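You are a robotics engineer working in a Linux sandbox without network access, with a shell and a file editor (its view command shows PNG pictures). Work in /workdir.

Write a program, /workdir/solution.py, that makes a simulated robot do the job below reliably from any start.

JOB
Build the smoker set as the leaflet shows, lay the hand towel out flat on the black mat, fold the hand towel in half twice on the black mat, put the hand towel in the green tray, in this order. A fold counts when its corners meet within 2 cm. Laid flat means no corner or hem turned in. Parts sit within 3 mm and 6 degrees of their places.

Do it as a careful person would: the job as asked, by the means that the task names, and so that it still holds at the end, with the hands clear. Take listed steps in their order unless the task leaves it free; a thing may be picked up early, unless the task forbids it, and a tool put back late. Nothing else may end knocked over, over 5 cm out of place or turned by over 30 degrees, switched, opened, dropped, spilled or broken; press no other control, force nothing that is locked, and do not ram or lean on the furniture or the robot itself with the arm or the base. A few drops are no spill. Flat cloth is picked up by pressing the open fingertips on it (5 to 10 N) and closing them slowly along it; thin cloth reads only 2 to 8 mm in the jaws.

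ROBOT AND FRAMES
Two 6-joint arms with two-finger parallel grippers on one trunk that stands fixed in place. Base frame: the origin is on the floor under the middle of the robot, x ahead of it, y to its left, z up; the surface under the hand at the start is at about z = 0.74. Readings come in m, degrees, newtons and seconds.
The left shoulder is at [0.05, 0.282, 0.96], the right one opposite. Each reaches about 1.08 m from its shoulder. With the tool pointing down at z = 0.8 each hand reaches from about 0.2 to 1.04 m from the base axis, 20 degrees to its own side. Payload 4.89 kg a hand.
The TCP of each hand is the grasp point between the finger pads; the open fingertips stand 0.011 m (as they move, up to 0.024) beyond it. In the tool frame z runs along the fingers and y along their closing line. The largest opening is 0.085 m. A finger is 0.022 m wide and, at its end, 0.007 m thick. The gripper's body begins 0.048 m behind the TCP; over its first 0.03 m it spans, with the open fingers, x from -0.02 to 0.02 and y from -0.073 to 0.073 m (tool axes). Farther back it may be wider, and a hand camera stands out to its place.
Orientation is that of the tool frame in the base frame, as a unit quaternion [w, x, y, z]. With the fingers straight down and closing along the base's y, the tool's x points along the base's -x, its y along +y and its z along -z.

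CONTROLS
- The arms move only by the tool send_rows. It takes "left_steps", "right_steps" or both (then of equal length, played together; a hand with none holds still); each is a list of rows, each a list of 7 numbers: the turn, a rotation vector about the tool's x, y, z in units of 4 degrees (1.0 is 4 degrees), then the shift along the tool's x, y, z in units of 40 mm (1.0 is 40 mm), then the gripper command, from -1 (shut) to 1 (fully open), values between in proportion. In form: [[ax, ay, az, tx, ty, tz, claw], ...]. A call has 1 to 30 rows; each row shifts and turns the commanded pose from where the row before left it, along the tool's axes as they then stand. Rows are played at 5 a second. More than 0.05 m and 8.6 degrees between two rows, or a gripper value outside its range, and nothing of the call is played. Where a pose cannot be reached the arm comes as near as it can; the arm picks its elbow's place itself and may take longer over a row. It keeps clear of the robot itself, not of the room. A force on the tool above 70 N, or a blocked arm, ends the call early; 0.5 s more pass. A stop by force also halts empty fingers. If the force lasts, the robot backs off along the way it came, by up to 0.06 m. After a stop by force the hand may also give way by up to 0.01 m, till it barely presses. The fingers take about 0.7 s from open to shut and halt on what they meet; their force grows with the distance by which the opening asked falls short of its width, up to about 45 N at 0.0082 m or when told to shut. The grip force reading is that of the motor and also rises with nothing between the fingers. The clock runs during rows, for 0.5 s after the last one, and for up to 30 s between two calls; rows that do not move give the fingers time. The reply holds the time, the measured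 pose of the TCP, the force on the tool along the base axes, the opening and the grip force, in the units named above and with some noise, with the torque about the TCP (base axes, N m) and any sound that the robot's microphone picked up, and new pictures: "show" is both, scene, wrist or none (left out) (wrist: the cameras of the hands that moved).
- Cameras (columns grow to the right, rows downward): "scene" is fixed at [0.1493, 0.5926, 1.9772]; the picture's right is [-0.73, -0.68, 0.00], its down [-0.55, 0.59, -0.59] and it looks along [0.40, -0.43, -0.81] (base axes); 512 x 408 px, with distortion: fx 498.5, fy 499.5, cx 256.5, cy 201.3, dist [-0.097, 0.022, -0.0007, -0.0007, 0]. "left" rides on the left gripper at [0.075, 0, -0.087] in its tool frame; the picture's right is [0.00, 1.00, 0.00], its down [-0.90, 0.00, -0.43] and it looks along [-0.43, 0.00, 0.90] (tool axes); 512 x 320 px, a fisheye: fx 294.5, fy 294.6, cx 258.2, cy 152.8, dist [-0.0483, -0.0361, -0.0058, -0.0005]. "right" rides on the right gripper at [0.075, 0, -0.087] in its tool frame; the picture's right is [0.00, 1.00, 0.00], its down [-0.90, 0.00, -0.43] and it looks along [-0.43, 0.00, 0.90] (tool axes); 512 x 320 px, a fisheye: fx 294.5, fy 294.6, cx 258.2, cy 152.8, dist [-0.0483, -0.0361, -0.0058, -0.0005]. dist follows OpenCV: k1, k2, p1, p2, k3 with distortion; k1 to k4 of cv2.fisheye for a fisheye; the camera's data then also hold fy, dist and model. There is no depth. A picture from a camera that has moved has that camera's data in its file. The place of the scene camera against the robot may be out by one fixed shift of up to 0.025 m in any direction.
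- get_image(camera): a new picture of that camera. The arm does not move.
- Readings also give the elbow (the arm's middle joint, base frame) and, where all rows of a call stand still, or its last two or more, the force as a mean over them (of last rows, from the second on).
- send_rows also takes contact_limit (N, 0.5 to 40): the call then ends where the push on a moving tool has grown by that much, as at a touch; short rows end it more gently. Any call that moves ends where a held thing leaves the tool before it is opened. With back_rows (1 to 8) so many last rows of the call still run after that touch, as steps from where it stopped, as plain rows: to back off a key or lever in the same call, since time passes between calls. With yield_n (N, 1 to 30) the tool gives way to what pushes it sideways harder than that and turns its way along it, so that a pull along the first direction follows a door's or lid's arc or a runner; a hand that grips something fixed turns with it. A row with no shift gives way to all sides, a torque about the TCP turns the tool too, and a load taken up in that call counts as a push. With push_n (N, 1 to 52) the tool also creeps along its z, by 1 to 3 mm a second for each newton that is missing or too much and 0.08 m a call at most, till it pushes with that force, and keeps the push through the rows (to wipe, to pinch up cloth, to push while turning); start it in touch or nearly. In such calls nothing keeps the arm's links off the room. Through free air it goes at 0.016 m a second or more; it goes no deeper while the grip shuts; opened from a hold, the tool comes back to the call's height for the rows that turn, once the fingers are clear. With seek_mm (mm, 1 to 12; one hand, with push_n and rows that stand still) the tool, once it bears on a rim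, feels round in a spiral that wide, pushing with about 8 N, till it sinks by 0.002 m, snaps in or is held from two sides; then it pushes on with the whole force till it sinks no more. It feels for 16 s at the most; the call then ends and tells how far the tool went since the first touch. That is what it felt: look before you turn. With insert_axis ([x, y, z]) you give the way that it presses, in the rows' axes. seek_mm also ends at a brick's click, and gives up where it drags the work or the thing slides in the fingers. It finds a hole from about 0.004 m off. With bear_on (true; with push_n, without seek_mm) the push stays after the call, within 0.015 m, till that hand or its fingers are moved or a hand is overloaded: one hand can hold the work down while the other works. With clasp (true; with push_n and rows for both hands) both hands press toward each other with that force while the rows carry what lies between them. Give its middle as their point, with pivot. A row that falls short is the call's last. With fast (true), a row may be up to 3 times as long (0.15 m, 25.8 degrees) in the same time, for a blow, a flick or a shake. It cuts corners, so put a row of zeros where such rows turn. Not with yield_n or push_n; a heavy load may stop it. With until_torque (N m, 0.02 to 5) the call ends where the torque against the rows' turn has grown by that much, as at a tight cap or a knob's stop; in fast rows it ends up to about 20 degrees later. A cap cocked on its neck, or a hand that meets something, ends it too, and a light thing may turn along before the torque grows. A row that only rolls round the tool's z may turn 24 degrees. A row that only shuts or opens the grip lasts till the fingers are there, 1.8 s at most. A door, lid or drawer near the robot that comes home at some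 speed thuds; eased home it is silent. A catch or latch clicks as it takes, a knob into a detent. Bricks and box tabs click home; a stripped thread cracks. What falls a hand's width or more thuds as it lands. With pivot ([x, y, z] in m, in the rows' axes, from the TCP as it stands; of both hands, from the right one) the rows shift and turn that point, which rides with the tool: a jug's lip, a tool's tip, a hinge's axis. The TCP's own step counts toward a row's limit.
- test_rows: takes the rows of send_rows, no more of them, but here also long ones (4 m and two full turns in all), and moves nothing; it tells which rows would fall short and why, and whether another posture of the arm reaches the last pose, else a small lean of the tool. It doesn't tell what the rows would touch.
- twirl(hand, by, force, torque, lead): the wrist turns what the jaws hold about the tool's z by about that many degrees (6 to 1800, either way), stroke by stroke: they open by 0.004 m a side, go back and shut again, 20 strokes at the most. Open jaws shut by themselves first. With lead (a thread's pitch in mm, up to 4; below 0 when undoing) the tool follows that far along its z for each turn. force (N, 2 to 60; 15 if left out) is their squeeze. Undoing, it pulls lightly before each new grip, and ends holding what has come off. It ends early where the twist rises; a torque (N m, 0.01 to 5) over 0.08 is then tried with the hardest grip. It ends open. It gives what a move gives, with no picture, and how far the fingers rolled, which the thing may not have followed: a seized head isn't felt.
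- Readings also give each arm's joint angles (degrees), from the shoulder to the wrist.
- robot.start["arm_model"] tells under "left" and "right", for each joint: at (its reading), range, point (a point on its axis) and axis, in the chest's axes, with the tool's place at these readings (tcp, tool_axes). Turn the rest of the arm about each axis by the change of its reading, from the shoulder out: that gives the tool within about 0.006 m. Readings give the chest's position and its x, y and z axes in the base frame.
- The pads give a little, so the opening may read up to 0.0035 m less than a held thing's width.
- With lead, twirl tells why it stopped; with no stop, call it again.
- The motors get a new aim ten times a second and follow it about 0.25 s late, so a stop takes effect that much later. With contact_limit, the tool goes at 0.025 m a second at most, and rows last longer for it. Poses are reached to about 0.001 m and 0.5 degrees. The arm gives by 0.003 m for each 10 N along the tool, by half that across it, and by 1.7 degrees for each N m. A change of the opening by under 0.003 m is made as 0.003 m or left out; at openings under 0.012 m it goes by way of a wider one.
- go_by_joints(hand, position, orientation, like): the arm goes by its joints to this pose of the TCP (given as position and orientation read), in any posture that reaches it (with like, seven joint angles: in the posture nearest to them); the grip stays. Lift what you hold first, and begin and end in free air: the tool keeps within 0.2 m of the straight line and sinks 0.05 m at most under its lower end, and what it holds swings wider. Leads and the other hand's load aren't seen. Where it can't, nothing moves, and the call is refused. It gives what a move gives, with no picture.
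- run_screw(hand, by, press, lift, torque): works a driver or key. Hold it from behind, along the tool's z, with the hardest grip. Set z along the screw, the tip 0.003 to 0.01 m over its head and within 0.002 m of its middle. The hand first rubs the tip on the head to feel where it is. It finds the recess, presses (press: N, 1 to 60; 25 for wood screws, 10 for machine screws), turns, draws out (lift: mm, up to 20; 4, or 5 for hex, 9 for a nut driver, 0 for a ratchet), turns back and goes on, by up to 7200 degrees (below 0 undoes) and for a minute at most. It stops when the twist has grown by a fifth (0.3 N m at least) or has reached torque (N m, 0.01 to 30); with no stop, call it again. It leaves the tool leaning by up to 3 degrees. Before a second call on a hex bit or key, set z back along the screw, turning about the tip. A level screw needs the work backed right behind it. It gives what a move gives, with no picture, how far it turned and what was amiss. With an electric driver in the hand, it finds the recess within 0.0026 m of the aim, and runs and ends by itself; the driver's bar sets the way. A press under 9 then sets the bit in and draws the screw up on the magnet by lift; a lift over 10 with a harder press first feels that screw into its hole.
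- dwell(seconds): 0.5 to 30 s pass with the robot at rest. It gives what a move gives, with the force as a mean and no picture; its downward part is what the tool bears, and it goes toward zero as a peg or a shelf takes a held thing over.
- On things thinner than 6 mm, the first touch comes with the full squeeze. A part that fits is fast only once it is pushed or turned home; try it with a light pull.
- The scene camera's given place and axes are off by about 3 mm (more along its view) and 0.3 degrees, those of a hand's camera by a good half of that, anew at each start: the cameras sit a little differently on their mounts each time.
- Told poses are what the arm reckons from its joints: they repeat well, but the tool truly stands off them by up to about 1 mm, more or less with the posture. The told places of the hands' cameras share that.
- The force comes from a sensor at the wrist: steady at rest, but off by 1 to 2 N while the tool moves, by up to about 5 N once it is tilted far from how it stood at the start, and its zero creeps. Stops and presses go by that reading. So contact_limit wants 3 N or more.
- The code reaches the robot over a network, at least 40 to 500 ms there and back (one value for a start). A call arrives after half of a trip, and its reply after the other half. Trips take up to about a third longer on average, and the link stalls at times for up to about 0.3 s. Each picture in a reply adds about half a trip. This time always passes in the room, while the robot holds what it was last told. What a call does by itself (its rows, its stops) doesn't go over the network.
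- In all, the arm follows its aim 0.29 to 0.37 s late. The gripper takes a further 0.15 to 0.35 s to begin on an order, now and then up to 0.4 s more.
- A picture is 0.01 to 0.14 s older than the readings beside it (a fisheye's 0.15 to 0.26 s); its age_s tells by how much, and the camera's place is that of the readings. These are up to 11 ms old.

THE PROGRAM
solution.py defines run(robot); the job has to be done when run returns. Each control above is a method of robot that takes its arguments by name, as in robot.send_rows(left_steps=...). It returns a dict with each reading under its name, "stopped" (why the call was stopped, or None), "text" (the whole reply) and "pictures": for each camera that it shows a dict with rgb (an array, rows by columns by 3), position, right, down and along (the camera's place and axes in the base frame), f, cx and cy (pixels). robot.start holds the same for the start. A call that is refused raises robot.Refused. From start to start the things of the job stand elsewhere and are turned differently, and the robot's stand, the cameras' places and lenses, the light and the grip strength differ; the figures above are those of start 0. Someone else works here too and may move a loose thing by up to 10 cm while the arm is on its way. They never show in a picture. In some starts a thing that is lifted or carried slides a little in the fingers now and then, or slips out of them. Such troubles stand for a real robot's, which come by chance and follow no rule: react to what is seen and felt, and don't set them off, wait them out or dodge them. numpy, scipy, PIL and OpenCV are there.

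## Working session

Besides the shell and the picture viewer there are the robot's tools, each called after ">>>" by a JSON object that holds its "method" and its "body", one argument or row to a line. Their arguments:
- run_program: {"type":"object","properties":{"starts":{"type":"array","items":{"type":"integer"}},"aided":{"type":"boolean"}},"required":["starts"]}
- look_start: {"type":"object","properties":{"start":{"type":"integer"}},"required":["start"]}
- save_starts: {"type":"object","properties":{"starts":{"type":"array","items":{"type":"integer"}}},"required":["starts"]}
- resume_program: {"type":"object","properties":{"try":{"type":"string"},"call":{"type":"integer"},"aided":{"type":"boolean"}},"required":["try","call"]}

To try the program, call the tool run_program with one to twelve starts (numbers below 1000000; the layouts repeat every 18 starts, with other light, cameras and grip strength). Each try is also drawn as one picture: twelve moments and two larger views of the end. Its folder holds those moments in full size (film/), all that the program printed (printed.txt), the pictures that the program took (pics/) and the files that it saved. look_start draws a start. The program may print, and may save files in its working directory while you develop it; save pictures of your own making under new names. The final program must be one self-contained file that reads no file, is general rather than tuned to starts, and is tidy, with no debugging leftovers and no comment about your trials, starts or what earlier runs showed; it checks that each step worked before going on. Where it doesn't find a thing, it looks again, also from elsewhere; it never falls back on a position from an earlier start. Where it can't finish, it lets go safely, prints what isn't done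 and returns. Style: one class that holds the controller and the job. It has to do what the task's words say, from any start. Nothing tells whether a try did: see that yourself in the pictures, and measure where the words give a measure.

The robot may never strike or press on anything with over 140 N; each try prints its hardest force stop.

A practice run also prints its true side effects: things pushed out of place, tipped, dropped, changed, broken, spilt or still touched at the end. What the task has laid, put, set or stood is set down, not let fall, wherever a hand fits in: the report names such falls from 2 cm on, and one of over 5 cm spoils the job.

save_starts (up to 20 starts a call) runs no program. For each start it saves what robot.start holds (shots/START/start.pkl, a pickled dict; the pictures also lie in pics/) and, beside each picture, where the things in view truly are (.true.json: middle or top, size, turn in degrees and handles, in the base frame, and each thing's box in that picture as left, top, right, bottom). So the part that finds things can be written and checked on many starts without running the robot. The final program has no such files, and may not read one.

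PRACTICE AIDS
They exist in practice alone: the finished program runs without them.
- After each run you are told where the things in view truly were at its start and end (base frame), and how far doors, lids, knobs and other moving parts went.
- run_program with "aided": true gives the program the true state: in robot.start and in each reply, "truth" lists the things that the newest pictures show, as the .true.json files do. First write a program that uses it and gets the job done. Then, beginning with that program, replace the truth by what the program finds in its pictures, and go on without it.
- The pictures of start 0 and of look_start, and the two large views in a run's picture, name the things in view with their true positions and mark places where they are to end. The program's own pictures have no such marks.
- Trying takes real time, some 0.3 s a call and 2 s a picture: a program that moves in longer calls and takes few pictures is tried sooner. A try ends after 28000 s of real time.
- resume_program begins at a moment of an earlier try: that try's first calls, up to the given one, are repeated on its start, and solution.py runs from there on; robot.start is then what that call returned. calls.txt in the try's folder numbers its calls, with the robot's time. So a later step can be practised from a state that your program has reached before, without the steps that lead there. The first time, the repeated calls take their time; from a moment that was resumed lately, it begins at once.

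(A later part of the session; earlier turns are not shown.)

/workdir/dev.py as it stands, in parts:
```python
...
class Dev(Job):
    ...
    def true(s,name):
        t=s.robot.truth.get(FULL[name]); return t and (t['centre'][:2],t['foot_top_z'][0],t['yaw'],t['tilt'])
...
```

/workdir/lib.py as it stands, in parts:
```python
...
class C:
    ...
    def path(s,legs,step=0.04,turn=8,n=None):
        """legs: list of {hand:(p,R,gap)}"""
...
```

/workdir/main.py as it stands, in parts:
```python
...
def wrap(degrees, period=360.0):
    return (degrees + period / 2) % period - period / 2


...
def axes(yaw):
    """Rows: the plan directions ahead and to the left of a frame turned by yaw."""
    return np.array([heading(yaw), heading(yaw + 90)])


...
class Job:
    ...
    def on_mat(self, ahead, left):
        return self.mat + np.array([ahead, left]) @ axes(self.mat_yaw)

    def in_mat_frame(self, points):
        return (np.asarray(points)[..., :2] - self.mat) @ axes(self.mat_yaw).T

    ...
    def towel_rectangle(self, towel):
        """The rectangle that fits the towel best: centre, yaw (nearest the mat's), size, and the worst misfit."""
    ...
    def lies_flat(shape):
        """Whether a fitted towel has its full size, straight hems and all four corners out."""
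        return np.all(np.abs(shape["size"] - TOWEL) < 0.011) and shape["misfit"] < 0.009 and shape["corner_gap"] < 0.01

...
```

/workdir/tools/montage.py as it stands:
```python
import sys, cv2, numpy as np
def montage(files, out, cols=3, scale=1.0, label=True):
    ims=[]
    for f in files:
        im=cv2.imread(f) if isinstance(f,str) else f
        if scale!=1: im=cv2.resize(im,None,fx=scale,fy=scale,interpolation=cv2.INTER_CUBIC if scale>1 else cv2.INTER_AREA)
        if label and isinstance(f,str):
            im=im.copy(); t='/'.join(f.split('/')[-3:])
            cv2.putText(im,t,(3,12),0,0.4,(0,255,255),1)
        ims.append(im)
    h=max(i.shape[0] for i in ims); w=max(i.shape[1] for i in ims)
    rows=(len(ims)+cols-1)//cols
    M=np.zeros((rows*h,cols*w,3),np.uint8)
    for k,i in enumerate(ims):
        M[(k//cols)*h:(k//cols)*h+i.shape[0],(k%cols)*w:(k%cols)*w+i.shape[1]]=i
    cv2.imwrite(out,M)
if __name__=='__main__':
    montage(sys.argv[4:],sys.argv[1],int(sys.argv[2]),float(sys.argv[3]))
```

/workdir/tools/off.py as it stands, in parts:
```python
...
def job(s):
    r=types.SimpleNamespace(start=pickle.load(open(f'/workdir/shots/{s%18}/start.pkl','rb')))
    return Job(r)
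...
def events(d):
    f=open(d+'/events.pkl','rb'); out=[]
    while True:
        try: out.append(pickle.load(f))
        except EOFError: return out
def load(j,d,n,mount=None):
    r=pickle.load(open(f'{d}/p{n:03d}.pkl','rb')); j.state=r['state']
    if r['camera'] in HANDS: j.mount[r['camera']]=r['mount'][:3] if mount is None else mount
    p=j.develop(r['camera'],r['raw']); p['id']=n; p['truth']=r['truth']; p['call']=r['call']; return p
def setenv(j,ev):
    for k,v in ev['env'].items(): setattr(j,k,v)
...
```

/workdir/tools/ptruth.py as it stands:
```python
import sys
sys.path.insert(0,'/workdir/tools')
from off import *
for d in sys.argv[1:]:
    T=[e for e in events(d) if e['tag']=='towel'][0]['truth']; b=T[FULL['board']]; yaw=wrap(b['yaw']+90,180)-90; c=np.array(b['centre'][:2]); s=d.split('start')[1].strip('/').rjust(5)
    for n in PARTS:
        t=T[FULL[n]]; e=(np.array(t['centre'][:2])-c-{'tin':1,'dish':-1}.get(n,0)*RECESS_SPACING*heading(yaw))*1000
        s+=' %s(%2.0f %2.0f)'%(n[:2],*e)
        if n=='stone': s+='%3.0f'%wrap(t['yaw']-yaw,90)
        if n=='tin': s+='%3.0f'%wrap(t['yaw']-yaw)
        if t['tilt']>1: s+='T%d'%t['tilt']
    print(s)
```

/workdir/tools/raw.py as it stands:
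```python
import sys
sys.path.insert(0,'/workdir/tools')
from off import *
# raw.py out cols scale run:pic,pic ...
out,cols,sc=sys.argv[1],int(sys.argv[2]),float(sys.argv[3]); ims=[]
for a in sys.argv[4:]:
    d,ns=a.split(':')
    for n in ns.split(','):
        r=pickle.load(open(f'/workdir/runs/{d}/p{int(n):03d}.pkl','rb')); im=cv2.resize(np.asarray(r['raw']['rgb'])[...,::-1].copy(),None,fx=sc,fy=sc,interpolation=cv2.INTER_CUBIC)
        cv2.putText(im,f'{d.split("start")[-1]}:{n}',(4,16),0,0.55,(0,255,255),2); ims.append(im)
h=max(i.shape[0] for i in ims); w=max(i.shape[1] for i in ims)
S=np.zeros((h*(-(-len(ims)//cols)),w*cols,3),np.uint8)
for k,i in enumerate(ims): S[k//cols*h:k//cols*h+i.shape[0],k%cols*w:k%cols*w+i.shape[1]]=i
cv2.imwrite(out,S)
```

```bash
cd /workdir; grep -n "stone" runs/011_start35/log.txt | cut -c1-200; awk '/PLAN stone/{f=1} f{print} /SITS stone/{exit}' runs/011_start35/log.txt | grep -v "pic\|MEASURE" | cut -c1-210; grep -h "SITS stone" runs/01[01]_start*/log.txt | tr '\n' ';'; python3 tools/ptruth.py runs/010_start* | cut -c1-50
```

```text
14:FOUND [2, 5, 7, 9, 11] {'coaster': [0.724, -0.262, 0.74, 0.0], 'glass': [0.713, -0.16, 0.74, 0.0], 'stone': [0.781, -0.371, 0.74, 5.5], 'top': [0.641, -0.546, 0.74, 0.0], 'basket': [0.604, -0.202, 
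80:PLAN stone [(5, 0.0), (0, 0.0)]
85:MEASURE stone pic [27, 28] True [0.7819, -0.3697, 0.74, 7.1875] moved [0.8, 1.3, 0.0] 0.59 TRUE ([0.783, -0.37], 0.74, 7.0, 0)
86:PLAN stone [(7, 0.0), (0, 0.0)]
89:MEASURE stone pic [29] True [0.7817, -0.3696, 0.74, 6.8125] moved [-0.2, 0.1, 0.0] 0.47 TRUE ([0.783, -0.37], 0.74, 7.0, 0)
103:MEASURE stone pic [31, 32] True [0.8622, -0.2873, 0.764, -99.5125] moved [-1.7, 2.5, 0.0] 0.66 TRUE ([0.863, -0.287], 0.764, -10.0, 0)
104:SITS stone [-1.72, 2.48, 0.0] -9.56
PLAN stone [(5, 0.0), (0, 0.0)]
 #57 t 122.9 15  r [0.7544, -0.3731, 0.8404] F[0.1, -0.5, 0.3] g0.0852   rt4
 #59 t 129.3 27  r [0.8081, -0.3686, 0.8399] F[0.0, -0.4, 0.3] g0.0852   rt7
PLAN stone [(7, 0.0), (0, 0.0)]
 #61 t 131.6 6  r [0.7819, -0.3696, 0.7963] F[-0.4, -0.1, 0.3] g0.0424   rt2
 #63 t 133.2 3 {'contact_limit': 5} r [0.782, -0.3692, 0.7822] F[-0.4, -0.5, 0.5] g0.0424   rt2
 #64 t 135.5 8  r [0.7821, -0.3694, 0.7823] F[-0.5, -0.5, 0.7] g0.024   rt4
 #65 t 140.0 18  r [0.8638, -0.2904, 0.8863] F[-0.6, -0.2, -0.2] g0.024   rt8
 #67 t 144.4 17 {'contact_limit': 4} r [0.8637, -0.2903, 0.8265] F[-0.3, 0.0, 0.1] g0.024   rt7
 #68 t 146.8 7  r [0.8638, -0.2901, 0.8266] F[-0.1, -0.3, -0.1] g0.0288   rt4
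 #69 t 149.1 6  r [0.8638, -0.2902, 0.8266] F[-0.4, -0.3, 0.5] g0.0188   rt3
 #70 t 151.1 6  r [0.8638, -0.2904, 0.8714] F[-0.3, -0.1, -0.6] g0.0188   rt3
 #71 t 155.1 16  r [0.8647, -0.2628, 0.9084] F[-0.2, -0.6, -0.2] g0.0852   rt5
 #73 t 161.5 27  r [0.8641, -0.3154, 0.9083] F[-0.1, -0.1, 0.4] g0.0852   rt7
SITS stone [-1.72, 2.48, 0.0] -9.56
SITS stone [-1.8, 1.35, 0.0] 7.5;SITS stone [0.3, 0.0, 0.0] 0.0;SITS stone [-0.45, 0.45, 0.0] 1.88;SITS stone [-0.15, 0.0, 0.0] 0.0;SITS stone [-2.85, 0.0, 0.0] 0.38;SITS stone [-0.75, 0.0, 0.0] 2.62;SITS stone [0.45, 1.35, 0.0] 6.38;SITS stone [-1.65, 0.3, 0.0] -1.88;SITS stone [-1.05, 0.15, 0.0] 0.75;SITS stone [-0.75, -0.15, 0.0] -1.88;SITS stone [-1.8, -1.5, 0.0] 0.75;SITS stone [3.9, 1.95, 0.0] -0.75;SITS stone [0.68, -0.45, 0.0] 0.56;SITS stone [0.45, 0.6, 0.0] 1.69;SITS stone [0.15, 0.38, 0.0] 0.19;SITS stone [0.08, 0.15, 0.0] 0.38;SITS stone [0.0, -0.52, 0.0] 0.94;SITS stone [-0.67, 0.22, 0.0] -0.75;SITS stone [0.45, -1.27, 0.0] 1.69;SITS stone [-0.08, -0.22, 0.0] -0.75;SITS stone [-0.52, -0.3, 0.0] 0.0;SITS stone [0.23, -2.18, 0.0] -0.19;SITS stone [1.35, 1.05, 0.0] 0.56;SITS stone [-1.72, 2.48, 0.0] -9.56;    0 co( 2 -1) gl( 2 -2) st( 1 -1)  9 to( 1 -3) b
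   10 co( 0  1) gl(-1  2) st( 0  2)  0 to( 0  3) b
   12 co(-1  1) gl(-2  2) st(-2  3)  1 to(-1  3) b
   14 co( 1  0) gl( 3  1) st( 3  1) -1 to( 3  2) b
   15 co( 1  1) gl( 0  2) st(-2  2)  0 to( 1  2) b
   16 co( 1  0) gl( 2 -1) st( 2 -1)  2 to( 3 -1) b
    2 co( 0 -1) gl( 0  0) st( 0  1)  5 to( 0  0) b
    3 co( 0  1) gl(-1  2) st(-2  2) -2 to(-1  3) b
    4 co( 0  0) gl( 1  1) st( 1  0)  0 to( 1  2) b
    5 co( 0 -1) gl( 0 -2) st( 0 -2) -1 to( 0 -3) b
    6 co( 0 -1) gl( 1 -1) st( 0 -3)  0 to( 1 -2) b
    8 co(-1  0) gl(-1  1) st( 5  3)  0 to( 0  1) b
```

```bash
cd /workdir; python3 - <<'EOF'
import json
d=json.load(open('/workdir/shots/4/pics/000_scene.true.json'))
print([k for k in d if k!='things'])
for t in d['things']: print({k:v for k,v in t.items() if k not in('box',)})
for k in d:
    if k!='things': print(k,str(d[k])[:1500])
EOF
```

```text
['time_s']
{'name': 'slate serving board', 'centre': [0.785, -0.069, 0.749], 'size': [0.236, 0.09, 0.015], 'yaw': -90.0, 'tilt': 1, 'foot_top_z': [0.74, 0.758]}
{'name': 'copper coaster', 'centre': [0.617, -0.142, 0.748], 'size': [0.059, 0.059, 0.016], 'yaw': 33.0, 'tilt': 0, 'foot_top_z': [0.74, 0.756]}
{'name': 'small whisky glass', 'centre': [0.593, -0.475, 0.78], 'size': [0.062, 0.062, 0.08], 'yaw': -13.0, 'tilt': 0, 'foot_top_z': [0.74, 0.82]}
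{'name': 'grey chilling stone', 'centre': [0.691, -0.111, 0.752], 'size': [0.024, 0.024, 0.024], 'yaw': 100.0, 'tilt': 0, 'foot_top_z': [0.74, 0.764]}
{'name': 'oak smoker top', 'centre': [0.589, -0.272, 0.759], 'size': [0.072, 0.07, 0.038], 'yaw': 49.0, 'tilt': 0, 'foot_top_z': [0.74, 0.778]}
{'name': 'steel chip basket', 'centre': [0.538, -0.082, 0.751], 'size': [0.033, 0.033, 0.023], 'yaw': -166.0, 'tilt': 0, 'foot_top_z': [0.74, 0.763]}
{'name': 'walnut smoker lid', 'centre': [0.81, -0.243, 0.757], 'size': [0.045, 0.044, 0.034], 'yaw': -149.0, 'tilt': 0, 'foot_top_z': [0.74, 0.774]}
{'name': 'red oak chip tin', 'centre': [0.695, -0.406, 0.763], 'size': [0.043, 0.043, 0.047], 'yaw': -150.0, 'tilt': 0, 'foot_top_z': [0.74, 0.787]}
{'name': 'blue almond dish', 'centre': [0.896, -0.296, 0.754], 'size': [0.05, 0.05, 0.028], 'yaw': 30.0, 'tilt': 0, 'foot_top_z': [0.74, 0.768]}
{'name': 'hand towel', 'centre': [0.614, 0.477, 0.757], 'corners': [[0.702, 0.435, 0.748], [0.655, 0.587, 0.75], [0.546, 0.534, 0.749], [0.585, 0.372, 0.759]], 'top_z': 0.797, 'own_corners': [[0.578, 0.515, 0.743], [0.543, 0.418, 0.746], [0.585, 0.372, 0.759], [0.614, 0.525, 0.771]], 'lies_open': 0.36}
{'name': 'black mat', 'top': [0.705, 0.145, 0.742], 'size': [0.356, 0.336], 'yaw': -90.0}
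{'name': 'tray', 'top': [0.864, 0.478, 0.744], 'size': [0.187, 0.187], 'yaw': -81.0}
{'name': 'green tray', 'centre': [0.864, 0.478, 0.75], 'size': [0.195, 0.195, 0.02], 'yaw': -81.0, 'tilt': 0, 'foot_top_z': [0.74, 0.76]}
time_s 0.0
```

View /workdir/start0/pics/000_scene.png

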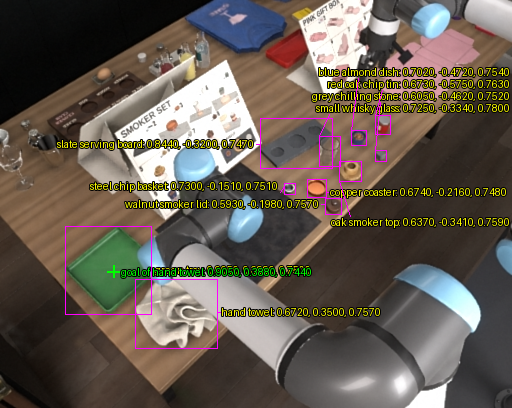

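```bash
cd /workdir; cat > tools/tmove.py <<'EOF'
import sys
sys.path.insert(0,'/workdir/tools')
from off import *
"""corner offsets (outward d, lateral l; rel. to their mean) before, at pinch, at release and after a T10 move"""
out=[]
for d in sys.argv[1:]:
    ev=events(d); j=job(0); order=None; name=d.split('start')[1].strip('/'); rec=None; first=False
    def off(e,yaw):
        c=np.array(e['truth']['hand towel']['own_corners'])[order]; A=axes(yaw+135)*[[1],[-1]]
        return (c[:,:2]-c[:,:2].mean(0))@A.T*1000
    for e in ev:
        if e['tag']=='order': order=e['order']
        if e['tag']=='towel' and e['towel'] is not None:
            setenv(j,e); sh=j.towel_rectangle(e['towel'])
            if e['stage'] in('move','tray') and rec and 'release' in rec:
                rec['end']=off(e,yaw1); rec['v']=e['v']; rec['name']=name+':%d'%e['pics'][0]; rec['st']=e['stage']
                tgt=j.places['tray'][:2] if e['stage']=='tray' else j.on_mat(-0.03,0.03); rec['pos']=(sh['centre']-tgt)@axes(yaw1).T*1000; rec['dyaw']=wrap(sh['yaw']-yaw1,90); out.append(rec)
            first=e['stage'] in('fold2','nudge2'); rec=None; last=e; yaw0=sh['yaw']
        if e['tag']=='pinched' and e['stage'] in('move','tray'):
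            rec=dict(first=first,before=off(last,yaw0),pinched=off(e,yaw0),gap=e['gaps']['left']); yaw1=wrap(j.places['tray'][3],90) if e['stage']=='tray' else j.mat_yaw
        if e['tag']=='release' and rec: rec['release']=off(e,yaw1); rec['gap2']=e['gaps']['left']
sp=lambda o:np.linalg.norm(o[:,None]-o[None],axis=-1).max()
f=lambda o:' '.join('%3.0f,%3.0f'%tuple(p) for p in o)
good=[r for r in out if sp(r['end'])<60 and r['gap']<0.04]
for key in sorted({str(r['v']) for r in good}):
    for fs in (True,False):
        g=[r for r in good if str(r['v'])==key and r['first']==fs]
        if not g: continue
        print(key,'first' if fs else 'later',len(g),'gap %.1f..%.1f'%(min(r['gap'] for r in g)*1000,max(r['gap'] for r in g)*1000),'pos',np.mean([r['pos'] for r in g],0).round(),np.std([r['pos'] for r in g],0).round(),'yaw %.0f'%np.mean([r['dyaw'] for r in g]))
        if fs:
            for k in('before','pinched','release','end'): print('   %8s'%k,f(np.mean([r[k] for r in g],0)),' sd %.1f'%np.std([r[k] for r in g],0).mean(),' spreads',sorted(int(sp(r[k])) for r in g))
for r in out:
    if sp(r['end'])>25 and r['first']: print(r['name'],r['v'],r['gap'],r['gap2']); [print('   ',f(r[k])) for k in('before','pinched','release','end')]
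EOF
python3 tools/tmove.py runs/011_start*; grep -n -B3 -A3 "NOT THERE" runs/011_start31/log.txt | cut -c1-150 | head -12; grep -c "NOT THERE" runs/011_start*/log.txt | tr '\n' ' '
```

```text
{'reach': 0.017, 'pitch': 0} first 8 gap 4.0..8.3 pos [ 3. -6.] [3. 3.] yaw -1
     before   1, -4   1,  4   3,  5  -5, -6  sd 2.2  spreads [11, 13, 14, 15, 16, 16, 17, 19]
    pinched   3, -1   2,  0   3,  1  -8, -0  sd 1.7  spreads [3, 4, 9, 11, 12, 14, 18, 21]
    release   3, -1   3,  0   3,  1 -10, -0  sd 2.1  spreads [3, 4, 9, 11, 14, 20, 21, 26]
        end   0,  1   1,  4   4,  3  -5, -8  sd 2.4  spreads [10, 10, 12, 17, 18, 19, 20, 23]
{'reach': 0.017, 'pitch': 0} later 13 gap 7.6..12.8 pos [2. 6.] [4. 5.] yaw 4
{'reach': 0.017, 'pitch': 30} first 4 gap 7.7..8.8 pos [ 5. -5.] [3. 3.] yaw -1
     before   1, -3   2,  7   2,  2  -5, -7  sd 2.3  spreads [15, 15, 17, 21]
    pinched   4, -1   3, -1   2,  1 -10,  1  sd 1.7  spreads [13, 15, 18, 18]
    release   4, -1   4, -0   3,  0 -10,  1  sd 1.7  spreads [13, 17, 18, 19]
        end   1,  1   3,  4   3,  3  -7, -8  sd 2.1  spreads [16, 16, 19, 20]
{'reach': 0.017, 'pitch': 30} later 16 gap 7.5..12.3 pos [0. 7.] [5. 4.] yaw 1
{'reach': 0.025, 'pitch': 0} first 4 gap 8.3..10.6 pos [6. 0.] [4. 3.] yaw 0
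     before   1, -4   2,  5   3,  5  -6, -6  sd 2.0  spreads [10, 15, 16, 17]
    pinched   2, -2   4, -1   3,  2  -9,  0  sd 2.2  spreads [11, 14, 14, 18]
    release   2, -2   4, -1   3,  2  -9,  0  sd 2.0  spreads [10, 13, 14, 17]
        end  -1, -3   2,  1   4,  5  -4, -2  sd 2.2  spreads [9, 12, 13, 15]
{'reach': 0.025, 'pitch': 0} later 10 gap 9.4..13.6 pos [ 4. 10.] [4. 3.] yaw 1
{'reach': 0.025, 'pitch': 30} first 6 gap 8.5..10.9 pos [ 4. -5.] [4. 4.] yaw -2
     before   2, -3   2,  3   2,  6  -6, -6  sd 1.8  spreads [14, 15, 16, 17, 18, 18]
    pinched   6, -2   5, -0   0,  1 -10,  1  sd 2.0  spreads [9, 10, 15, 21, 21, 22]
    release   6, -2   5, -0   0,  1 -11,  1  sd 2.2  spreads [10, 10, 17, 20, 22, 27]
        end   2,  2   3,  1   2,  2  -7, -5  sd 2.9  spreads [9, 12, 13, 14, 19, 31]
{'reach': 0.025, 'pitch': 30} later 5 gap 9.9..12.0 pos [2. 3.] [4. 4.] yaw 2
18:184 {'reach': 0.017, 'pitch': 30} 0.0076 0.0064
      4,  0   7,  4   1,  3 -11, -6
      6,  1   7, -2   1,  1 -13, -0
     36, 15  38, 15  31, 17 -105,-46
     34, 12  38, 17  32, 17 -104,-46
30:213 {'reach': 0.017, 'pitch': 30} 0.0084 0.0084
      3, -3   0,  5   1,  5  -4, -7
      4, -0   2, -1   4, -0 -10,  1
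     54, 21  53, 21  53, 22 -160,-63
     52, 18  52, 22  53, 23 -157,-64
34:151 {'reach': 0.025, 'pitch': 30} 0.0109 0.0104
     -1,  0   3,  1   4,  4  -6, -6
      9, -1   4, -3   0,  1 -13,  3
     10, -1   5, -3   1,  1 -17,  3
      3, 11   3,  3   5,  3 -10,-17
731- #546 t 1165.9 15  r [0.4986, -0.4193, 1.041] F[0.0, 1.2, 0.0] g0.0853   rt4
732- #547 t 1168.6 10  l [0.5456, 0.1619, 0.8335] F[-0.9, -0.4, -0.5] g0.0828   rt3
733- #548 pic left
734:NOT THERE pic 197
735-PINCH ['left'] -> [] [0.0828]
736- #549 pic left
737- #550 pic left
--
744- #555 t 1181.6 15  r [0.5016, -0.4207, 1.0386] F[0.9, 1.0, 0.5] g0.0853   rt4
745- #556 t 1184.8 12  l [0.5433, 0.1622, 0.8322] F[-0.8, -0.8, -0.2] g0.0849   rt3
746- #557 pic left
747:NOT THERE pic 202
runs/011_start18/log.txt:0 runs/011_start19/log.txt:0 runs/011_start22/log.txt:0 runs/011_start23/log.txt:0 runs/011_start25/log.txt:0 runs/011_start26/log.txt:0 runs/011_start27/log.txt:0 runs/011_start30/log.txt:0 runs/011_start31/log.txt:3 runs/011_start32/log.txt:0 runs/011_start34/log.txt:0 runs/011_start35/log.txt:0 
```

```bash
cd /workdir; python3 tools/raw.py /tmp/a.png 3 1 011_start31:194,195,197
```

```text
(no output)
```

View /tmp/a.png

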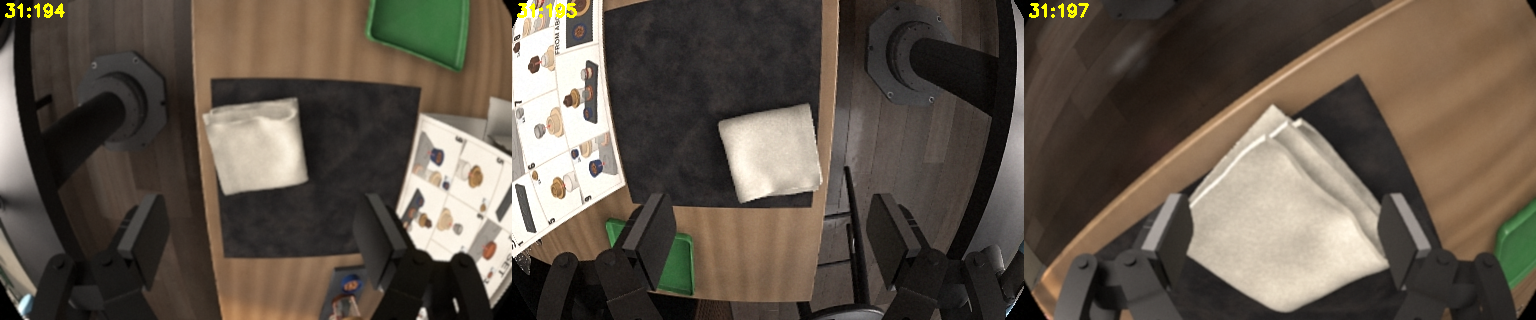

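```bash
cd /workdir; cat > tools/tflat.py <<'EOF'
import sys
sys.path.insert(0,'/workdir/tools')
from off import *
"""near-flat states: own measure against truth, and the fold 1 that followed"""
for d in sys.argv[1:]:
    ev=[e for e in events(d) if e['tag']=='towel' and e['towel'] is not None]; j=job(0); name=d.split('start')[1].strip('/')
    for e in ev:
        tr=e['truth'].get('hand towel')
        if not tr or tr['lies_open']<0.95: continue
        setenv(j,e); sh=j.towel_rectangle(e['towel']); c=np.array(tr['own_corners'])
        D=np.sort(np.linalg.norm(c[:,None,:2]-c[None,:,:2],axis=-1)[np.triu_indices(4,1)])*1000
        print(name.rjust(3),e['pics'][0],tr['lies_open'],'*' if j.lies_flat(sh) else ' ','top',round((tr['top_z']-.742)*1000),'sides',D[:4].round().astype(int),'diag',D[4:].round().astype(int),'| size',(sh['size']*1000).round().astype(int),'mis %d cg %d yaw %.0f'%(sh['misfit']*1000,sh['corner_gap']*1000,sh['yaw']-j.mat_yaw),(j.in_mat_frame(sh['centre'])*1000).round().astype(int),*list(e['v'].values())[:3:2])
EOF
python3 tools/tflat.py runs/011_start*
```

```text
 18 108 1.0 * top 12 sides [273 275 276 277] diag [387 392] | size [281 278] mis 5 cg 7 yaw 1 [-7 -1] (0.03, 0.006, 0.0) 0.02
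 18 159 1.0 * top 10 sides [274 275 276 278] diag [389 391] | size [281 277] mis 3 cg 4 yaw -0 [-6 -2] (0.03, 0.006, 0.0) 0.035
 18 202 1.0 * top 10 sides [276 277 277 278] diag [389 395] | size [282 278] mis 3 cg 5 yaw -1 [-8 -3] (0.03, 0.006, 0.0) 0.02
 19 73 0.99 * top 7 sides [272 276 277 278] diag [389 391] | size [280 278] mis 3 cg 4 yaw 0 [-1 -2] (0.03, 0.006, 0.0) 0.02
 19 157 0.98 * top 16 sides [265 268 276 279] diag [384 385] | size [277 274] mis 6 cg 7 yaw 0 [-6 -6] (0.04, 0.007, 1.0) 0.02
 19 211 1.0 * top 13 sides [274 274 277 278] diag [388 392] | size [281 280] mis 3 cg 4 yaw -3 [ 3 -9] (0.03, 0.006, 0.0) 0.02
 22 111 1.0 * top 12 sides [272 276 278 278] diag [388 393] | size [276 273] mis 5 cg 6 yaw 3 [1 7] (0.03, 0.006, 0.0) 0.02
 22 141 1.0 * top 9 sides [273 277 278 278] diag [389 392] | size [276 274] mis 3 cg 4 yaw -3 [-3 -7] (0.04, 0.007, 1.0) 0.02
 22 171 0.99 * top 12 sides [268 271 276 277] diag [382 390] | size [273 272] mis 7 cg 4 yaw 1 [-3  9] (0.03, 0.006, 0.0) 0.02
 22 207 1.0 * top 10 sides [274 274 275 276] diag [387 390] | size [275 276] mis 4 cg 4 yaw 0 [-3  1] (0.03, 0.006, 0.0) 0.035
 23 81 1.0 * top 8 sides [275 276 276 277] diag [390 391] | size [277 277] mis 2 cg 3 yaw -1 [-8 -2] (0.04, 0.007, 1.0) 0.035
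 23 142 1.0 * top 11 sides [273 277 277 278] diag [389 392] | size [278 277] mis 4 cg 5 yaw 1 [-6  2] (0.03, 0.006, 0.0) 0.02
 25 87 1.0 * top 13 sides [272 275 276 278] diag [389 390] | size [277 278] mis 4 cg 4 yaw 1 [-5  2] (0.03, 0.006, 0.0) 0.02
 25 149 1.0 * top 15 sides [267 272 272 277] diag [383 387] | size [275 278] mis 2 cg 3 yaw -1 [-1 -2] (0.04, 0.007, 1.0) 0.035
 26 80 1.0 * top 13 sides [269 275 275 276] diag [385 389] | size [280 278] mis 4 cg 5 yaw 1 [-4  1] (0.03, 0.006, 0.0) 0.035
 26 124 1.0 * top 9 sides [273 275 276 278] diag [388 392] | size [278 277] mis 4 cg 4 yaw -1 [0 3] (0.04, 0.007, 1.0) 0.035
 26 177 0.99 * top 16 sides [268 272 274 275] diag [378 392] | size [278 277] mis 5 cg 8 yaw 1 [-3 -3] (0.03, 0.006, 0.0) 0.02
 27 97 1.0 * top 8 sides [275 275 277 278] diag [390 392] | size [280 278] mis 2 cg 3 yaw -1 [-12   0] (0.04, 0.007, 1.0) 0.02
 27 130 1.0 * top 11 sides [269 274 274 277] diag [384 390] | size [277 275] mis 5 cg 5 yaw -4 [ 6 -8] (0.04, 0.007, 1.0) 0.035
 27 191 0.99 * top 10 sides [267 273 277 278] diag [381 393] | size [275 277] mis 7 cg 8 yaw -6 [ -1 -26] (0.04, 0.007, 1.0) 0.02
 27 195 1.0 * top 10 sides [274 276 276 278] diag [389 393] | size [279 278] mis 3 cg 5 yaw -3 [-3 -3] (0.04, 0.007, 1.0) 0.035
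 30 84 0.99 * top 8 sides [272 275 277 278] diag [387 393] | size [278 275] mis 4 cg 4 yaw 3 [5 9] (0.03, 0.006, 0.0) 0.035
 30 133 0.98 * top 14 sides [268 269 275 276] diag [381 388] | size [278 271] mis 5 cg 6 yaw -1 [-5 -3] (0.04, 0.007, 1.0) 0.035
 30 184 0.98   top 18 sides [230 254 274 277] diag [337 391] | size [279 277] mis 21 cg 26 yaw 0 [-4 25] (0.03, 0.006, 0.0) 0.035
 30 188 1.0 * top 12 sides [274 276 277 278] diag [388 393] | size [279 278] mis 3 cg 3 yaw 0 [-4 -1] (0.03, 0.006, 0.0) 0.035
 31 96 0.99 * top 13 sides [272 275 276 277] diag [388 390] | size [277 278] mis 4 cg 5 yaw 1 [-3  2] (0.03, 0.006, 0.0) 0.02
 31 130 1.0 * top 8 sides [274 274 277 277] diag [387 392] | size [276 277] mis 3 cg 3 yaw -0 [-7 -1] (0.04, 0.007, 1.0) 0.02
 31 175 0.99 * top 9 sides [272 274 275 278] diag [388 390] | size [274 276] mis 3 cg 3 yaw 0 [-4  2] (0.04, 0.007, 1.0) 0.02
 31 236 1.0 * top 15 sides [270 272 273 278] diag [385 388] | size [275 277] mis 6 cg 6 yaw -1 [ -7 -10] (0.03, 0.006, 0.0) 0.035
 32 73 1.0   top 16 sides [273 276 276 277] diag [389 389] | size [277 278] mis 11 cg 4 yaw 4 [2 8] (0.04, 0.007, 1.0) 0.035
 32 77 1.0 * top 7 sides [274 275 277 277] diag [390 390] | size [279 278] mis 3 cg 4 yaw -2 [-2 -3] (0.04, 0.007, 1.0) 0.035
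 32 110 1.0 * top 17 sides [266 268 275 279] diag [380 389] | size [277 277] mis 4 cg 4 yaw 5 [ 0 23] (0.03, 0.006, 0.0) 0.035
 32 186 1.0 * top 10 sides [272 276 276 277] diag [388 391] | size [279 276] mis 3 cg 4 yaw 2 [-9 16] (0.04, 0.007, 1.0) 0.035
 34 73 1.0 * top 8 sides [274 274 276 279] diag [387 392] | size [277 275] mis 3 cg 4 yaw -0 [-2 -1] (0.03, 0.006, 0.0) 0.02
 34 126 0.95   top 31 sides [213 267 274 277] diag [335 390] | size [275 274] mis 24 cg 30 yaw -1 [-13  -3] (0.04, 0.007, 1.0) 0.02
 34 130 1.0 * top 10 sides [275 275 276 278] diag [389 392] | size [275 277] mis 2 cg 3 yaw 0 [-7 -5] (0.04, 0.007, 1.0) 0.02
 34 176 0.99 * top 8 sides [266 272 278 279] diag [383 392] | size [276 273] mis 7 cg 8 yaw 1 [10 14] (0.03, 0.006, 0.0) 0.02
 35 87 1.0 * top 13 sides [274 275 278 279] diag [390 392] | size [278 278] mis 4 cg 3 yaw 1 [-5  1] (0.03, 0.006, 0.0) 0.035
 35 132 0.98 * top 15 sides [254 271 271 279] diag [375 385] | size [271 276] mis 6 cg 6 yaw -0 [ 0 -3] (0.03, 0.006, 0.0) 0.035
 35 196 0.95   top 25 sides [255 270 275 278] diag [380 383] | size [266 276] mis 14 cg 6 yaw 3 [-7  6] (0.03, 0.006, 0.0) 0.035
 35 200 1.0 * top 11 sides [273 276 277 278] diag [389 392] | size [278 277] mis 3 cg 3 yaw 2 [-5  7] (0.04, 0.007, 1.0) 0.035
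```

```bash
cd /workdir; grep -l "leant on\|would meet\|was blocked" runs/01[01]_start*/log.txt; grep -n "leant on\|would meet\|was blocked" runs/010_start16/log.txt runs/011_start{32,34}/log.txt | cut -c1-330 | head -12; python3 - <<'EOF'
import pickle
s=pickle.load(open('/workdir/shots/0/start.pkl','rb'))
m=s['arm_model']['left']
print({k:v for k,v in m.items()} if isinstance(m,dict) else m)
EOF
```

```text
runs/010_start15/log.txt
runs/010_start16/log.txt
runs/010_start8/log.txt
runs/011_start19/log.txt
runs/011_start23/log.txt
runs/011_start25/log.txt
runs/011_start26/log.txt
runs/011_start32/log.txt
runs/011_start34/log.txt
runs/011_start35/log.txt
runs/010_start16/log.txt:326: #234 t 562.6 14  l [0.4619, 0.5949, 0.7772] F[-0.1, 0.1, -0.2] g0.0264 r [0.466, 0.3026, 0.7737] F[-0.8, 0.9, -1.5] g0.0264  {'right hand out of reach, approached as far as the arm can': 'row 7 (row 7: the arm would meet the other arm; short by 0.008 m and 0.0 degrees)'} rt10
runs/010_start16/log.txt:327: #235 t 563.6 14  l [0.4616, 0.5944, 0.8109] F[0.0, -0.2, -0.1] g0.0264 r [0.4662, 0.3024, 0.7767] F[-0.6, 0.2, -1.3] g0.0264  {'right hand out of reach, approached as far as the arm can': 'row 1 (row 1: the arm would meet the other arm; short by 0.032 m and 0.0 degrees)'} rt4
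runs/010_start16/log.txt:331: #238 t 565.9 14  l [0.4615, 0.5948, 0.8397] F[-0.3, 0.4, -0.3] g0.0852 r [0.4661, 0.3019, 0.7769] F[-0.7, 1.9, 0.6] g0.0857  {'right hand out of reach, approached as far as the arm can': 'row 1 (row 1: the arm would meet the other arm; short by 0.034 m and 0.0 degrees)'} rt5
runs/010_start16/log.txt:335: #241 t 567.6 14  l [0.4616, 0.595, 0.8626] F[0.1, -0.2, 0.0] g0.0852 r [0.466, 0.3018, 0.7802] F[-0.9, 0.4, -1.6] g0.0852  {'right hand out of reach, approached as far as the arm can': 'row 1 (row 1: the arm would meet the other arm; short by 0.03 m and 0.0 degrees)'} rt2
runs/010_start16/log.txt:339: #244 t 569.2 13  l [0.4615, 0.5948, 0.8866] F[0.6, 0.0, -0.1] g0.0852 r [0.4661, 0.302, 0.7843] F[-1.1, -0.1, -1.4] g0.0852  {'right hand out of reach, approached as far as the arm can': 'row 1 (row 1: the arm would meet the other arm; short by 0.036 m and 0.0 degrees)'} rt2
runs/010_start16/log.txt:375: #271 t 641.2 6  l [0.4701, 0.5543, 0.7764] F[0.4, -0.4, 0.9] g0.0031 r [0.4776, 0.328, 0.7811] F[-0.3, 1.7, -1.2] g0.0041  {'left hand out of reach, approached as far as the arm can': 'row 6 (row 6: the arm would meet the other arm; short by 0.007 m and 0.0 degrees)', 'right hand out of reach, appro
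runs/010_start16/log.txt:378: #272 t 643.8 14  l [0.4646, 0.5543, 0.7815] F[1.1, -0.3, 0.6] g0.0163 r [0.4777, 0.328, 0.7811] F[-0.4, 1.2, -1.1] g0.0161  {'right hand out of reach, approached as far as the arm can': 'row 7 (row 7: the arm would meet the other arm; short by 0.008 m and 0.0 degrees)'} rt10
runs/010_start16/log.txt:469: #342 t 800.4 6  l [0.4873, 0.5643, 0.7916] F[-0.4, -0.3, -0.3] g0.0041 r [0.4868, 0.3169, 0.7902] F[-1.6, 0.7, -2.0] g0.0043 stopped in row 6 (left hand): the arm was blocked (arm near the other arm); the commanded   rt9
runs/010_start16/log.txt:526: #386 t 899.1 6  l [0.466, 0.5701, 0.7733] F[1.2, -2.1, 1.6] g0.0067 r [0.4728, 0.311, 0.7794] F[-1.2, 2.5, -0.8] g0.0031  {'right hand out of reach, approached as far as the arm can': 'row 6 (row 6: the arm would meet the other arm; short by 0.011 m and 0.0 degrees)', 'stops so far': 1} rt12
runs/010_start16/log.txt:528: #387 t 901.8 14  l [0.4616, 0.5704, 0.7787] F[0.1, 0.2, -0.6] g0.0161 r [0.473, 0.3101, 0.7795] F[-1.5, 0.4, -1.0] g0.0161  {'right hand out of reach, approached as far as the arm can': 'row 7 (row 7: the arm would meet the other arm; short by 0.008 m and 0.0 degrees)', 'stops so far': 1} rt11
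runs/010_start16/log.txt:579: #427 t 1002.6 6  l [0.4716, 0.5633, 0.7766] F[0.5, -0.7, 0.2] g0.0043 r [0.475, 0.3186, 0.7825] F[-1.0, 1.7, -1.4] g0.0041  {'left hand out of reach, approached as far as the arm can': 'row 6 (row 6: the arm would meet the other arm; short by 0.008 m and 0.0 degrees)', 'right hand out of reach, appr
runs/010_start16/log.txt:582: #428 t 1005.4 14  l [0.4663, 0.5636, 0.7822] F[-0.1, 0.3, 0.1] g0.0264 r [0.475, 0.3188, 0.7824] F[-0.7, 0.6, -1.2] g0.0259  {'right hand out of reach, approached as far as the arm can': 'row 7 (row 7: the arm would meet the other arm; short by 0.008 m and 0.0 degrees)', 'stops so far': 1} rt9
{'at': [4.07, 18.1, 0.0, 90.8, 108.85, 89.95, 3.99], 'range': [[-170.0, 170.0], [-95.0, 112.0], [0.0, 0.0], [2.0, 164.0], [-66.0, 273.0], [-170.0, 170.0], [-175.0, 175.0]], 'point': [[0.06, 0.42, 0.0], [0.0502, 0.2823, 0.0], [0.0502, 0.2823, 0.0], [0.1912, 0.4036, 0.404], [0.5611, 0.3773, 0.277], [0.5521, 0.2506, 0.277], [0.6518, 0.2435, 0.1769]], 'axis': [[0.0, 0.0, -1.0], [0.071, 0.9975, 0.0], [0.0, 0.0, 0.0], [0.071, 0.9975, 0.0], [-0.071, -0.9975, 0.0], [0.9975, -0.071, -0.0009], [0.001, 0.0008, 1.0]], 'slides': [False, False, False, False, False, False, False], 'tcp': [0.6516, 0.2433, 0.0348], 'tool_axes': [[-1.0, 0.0014, 0.001], [0.0014, 1.0, -0.0008], [-0.001, -0.0008, -1.0]]}
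```

```bash
cd /workdir; for f in runs/010_start{8,15} runs/011_start{23,25,26,32,34,35}; do echo $f $(grep -c "leant on\|would meet\|was blocked" $f/log.txt); grep "leant on\|would meet\|was blocked\|^STEP" $f/log.txt | grep -B1 -m2 "leant on\|would meet\|was blocked" | sed 's/F\[[^]]*\]//g; s/out of reach, approached as far as the arm can//g' | cut -c1-260; done; grep -n "side effect\|Side" runs/010_start16/printed.txt | head -3
```

```text
runs/010_start8 1
STEP lay {'lay_bite': (0.024, 0.006, 1.0), 'lay_lean': 38, 'lay_gap': 0.016, 'drag': True}
 #260 t 564.7 15  l [0.7005, 0.246, 0.955]  g0.0356 r [0.5733, 0.1703, 0.9664]  g0.0356  {'right hand ': 'row 10 (row 10: the arm would meet the other arm; short by 0.027 m and 7.0 degrees)'} rt4
runs/010_start15 2
STEP lay {'lay_bite': (0.024, 0.006, 1.0), 'lay_lean': 30, 'lay_gap': 0.016, 'drag': True}
 #263 t 641.5 17  l [0.6666, 0.1245, 0.961]  g0.0349 r [0.832, 0.0904, 0.9565]  g0.0346  {'left hand ': 'row 12 (row 12: the arm would meet the other arm; short by 0.011 m and 6.0 degrees)', 'right hand ': 'row 12 (row 12: the arm would meet the other arm;  rt
STEP lay {'lay_bite': (0.024, 0.006, 1.0), 'lay_lean': 30, 'lay_gap': 0.016, 'drag': True}
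 #268 t 653.3 17  l [0.6667, 0.124, 0.9607]  g0.0349 r [0.8327, 0.0905, 0.9566]  g0.0353  {'left hand ': 'row 12 (row 12: the arm would meet the other arm; short by 0.011 m and 7.0 degrees)', 'right hand ': 'row 12 (row 12: the arm would meet the other arm;  r
runs/011_start23 1
STEP lay {'lay_bite': (0.04, 0.007, 1.0), 'lay_lean': 35, 'lay_gap': 0.035, 'drag': True}
 #356 t 933.8 30  l [0.6609, 0.0433, 0.821]  g0.0048 r [0.5398, -0.0011, 0.8172]  g0.0077 stopped in row 14 (right hand): the arm was blocked (hand on the other arm); the commanded  rt21
runs/011_start25 1
STEP lay {'lay_bite': (0.04, 0.007, 1.0), 'lay_lean': 35, 'lay_gap': 0.02, 'drag': True}
 #365 t 942.6 22  l [0.6131, -0.006, 0.83]  g0.0061 r [0.5205, -0.0539, 0.8281]  g0.0071  {'right hand ': 'row 6 (row 6: the arm would meet the other arm; short by 0.006 m and 7.0 degrees)'} rt17
runs/011_start26 6
STEP lay {'lay_bite': (0.04, 0.007, 1.0), 'lay_lean': 35, 'lay_gap': 0.02, 'drag': True}
 #282 t 695.2 22  l [0.5762, 0.1902, 0.8482]  g0.0055 r [0.5022, 0.1112, 0.8528]  g0.004  {'left hand ': 'row 10 (row 10: the arm would meet the other arm; short by 0.006 m and 6.0 degrees)'} rt17
 #284 t 701.5 14  l [0.5762, 0.1906, 0.8664]  g0.0355 r [0.502, 0.1121, 0.8754]  g0.0352  {'left hand ': 'row 14 (row 14: the arm would meet the other arm; short by 0.011 m and 0.0 degrees)'} rt17
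runs/011_start32 7
STEP lay {'lay_bite': (0.03, 0.006, 0.0), 'lay_lean': 35, 'lay_gap': 0.035, 'drag': True}
 #428 t 1094.5 16  l [0.7142, -0.0465, 0.9799]  g0.0401 r [0.8219, -0.1255, 0.9801]  g0.0405 stopped in row 11 (left hand): the arm was blocked (arm near the other arm); the commanded  rt3
STEP lay {'lay_bite': (0.03, 0.006, 0.0), 'lay_lean': 35, 'lay_gap': 0.035, 'drag': True}
 #433 t 1105.8 16  l [0.7049, -0.0586, 0.9674]  g0.0448 r [0.8252, -0.1161, 0.9648]  g0.0452  {'left hand ': 'row 10 (row 10: the arm would meet the other arm; short by 0.007 m and 2.0 degrees)', 'stops so far': 1} rt4
runs/011_start34 5
STEP lay {'lay_bite': (0.03, 0.006, 0.0), 'lay_lean': 35, 'lay_gap': 0.02, 'drag': True}
 #199 t 516.9 15  l [0.4579, 0.5692, 0.8006]  g0.0196 r [0.461, 0.3195, 0.7966]  g0.0201  {'right hand ': 'row 11 (row 11: the arm would meet the other arm; short by 0.007 m and 0.0 degrees)'} rt7
--
STEP lay {'lay_bite': (0.04, 0.007, 1.0), 'lay_lean': 35, 'lay_gap': 0.02, 'drag': True}
 #472 t 1182.8 19  l [0.5013, 0.4344, 0.9161]  g0.0467 r [0.6306, 0.3884, 0.9088]  g0.0473  {'left hand ': 'row 16 (row 16: the arm would meet the other arm; short by 0.008 m and 0.0 degrees)'} rt5
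runs/011_start35 9
STEP lay {'lay_bite': (0.04, 0.007, 1.0), 'lay_lean': 35, 'lay_gap': 0.035, 'drag': True}
 #484 t 1146.7 13 {'push_n': 7} l [0.6225, -0.0046, 0.7715]  g0.0108 r [0.7999, -0.0076, 0.7731]  g0.0104 stopped in row 9 (right hand): the arm was blocked (forearm on the other arm); the command  rt10
 #485 t 1147.4 2  l [0.6226, -0.0048, 0.772]  g0.0052 r [0.7998, -0.0081, 0.7735]  g0.0052 stopped in row 1 (left hand): the arm was blocked (arm near the other arm); the commanded   rt4
```

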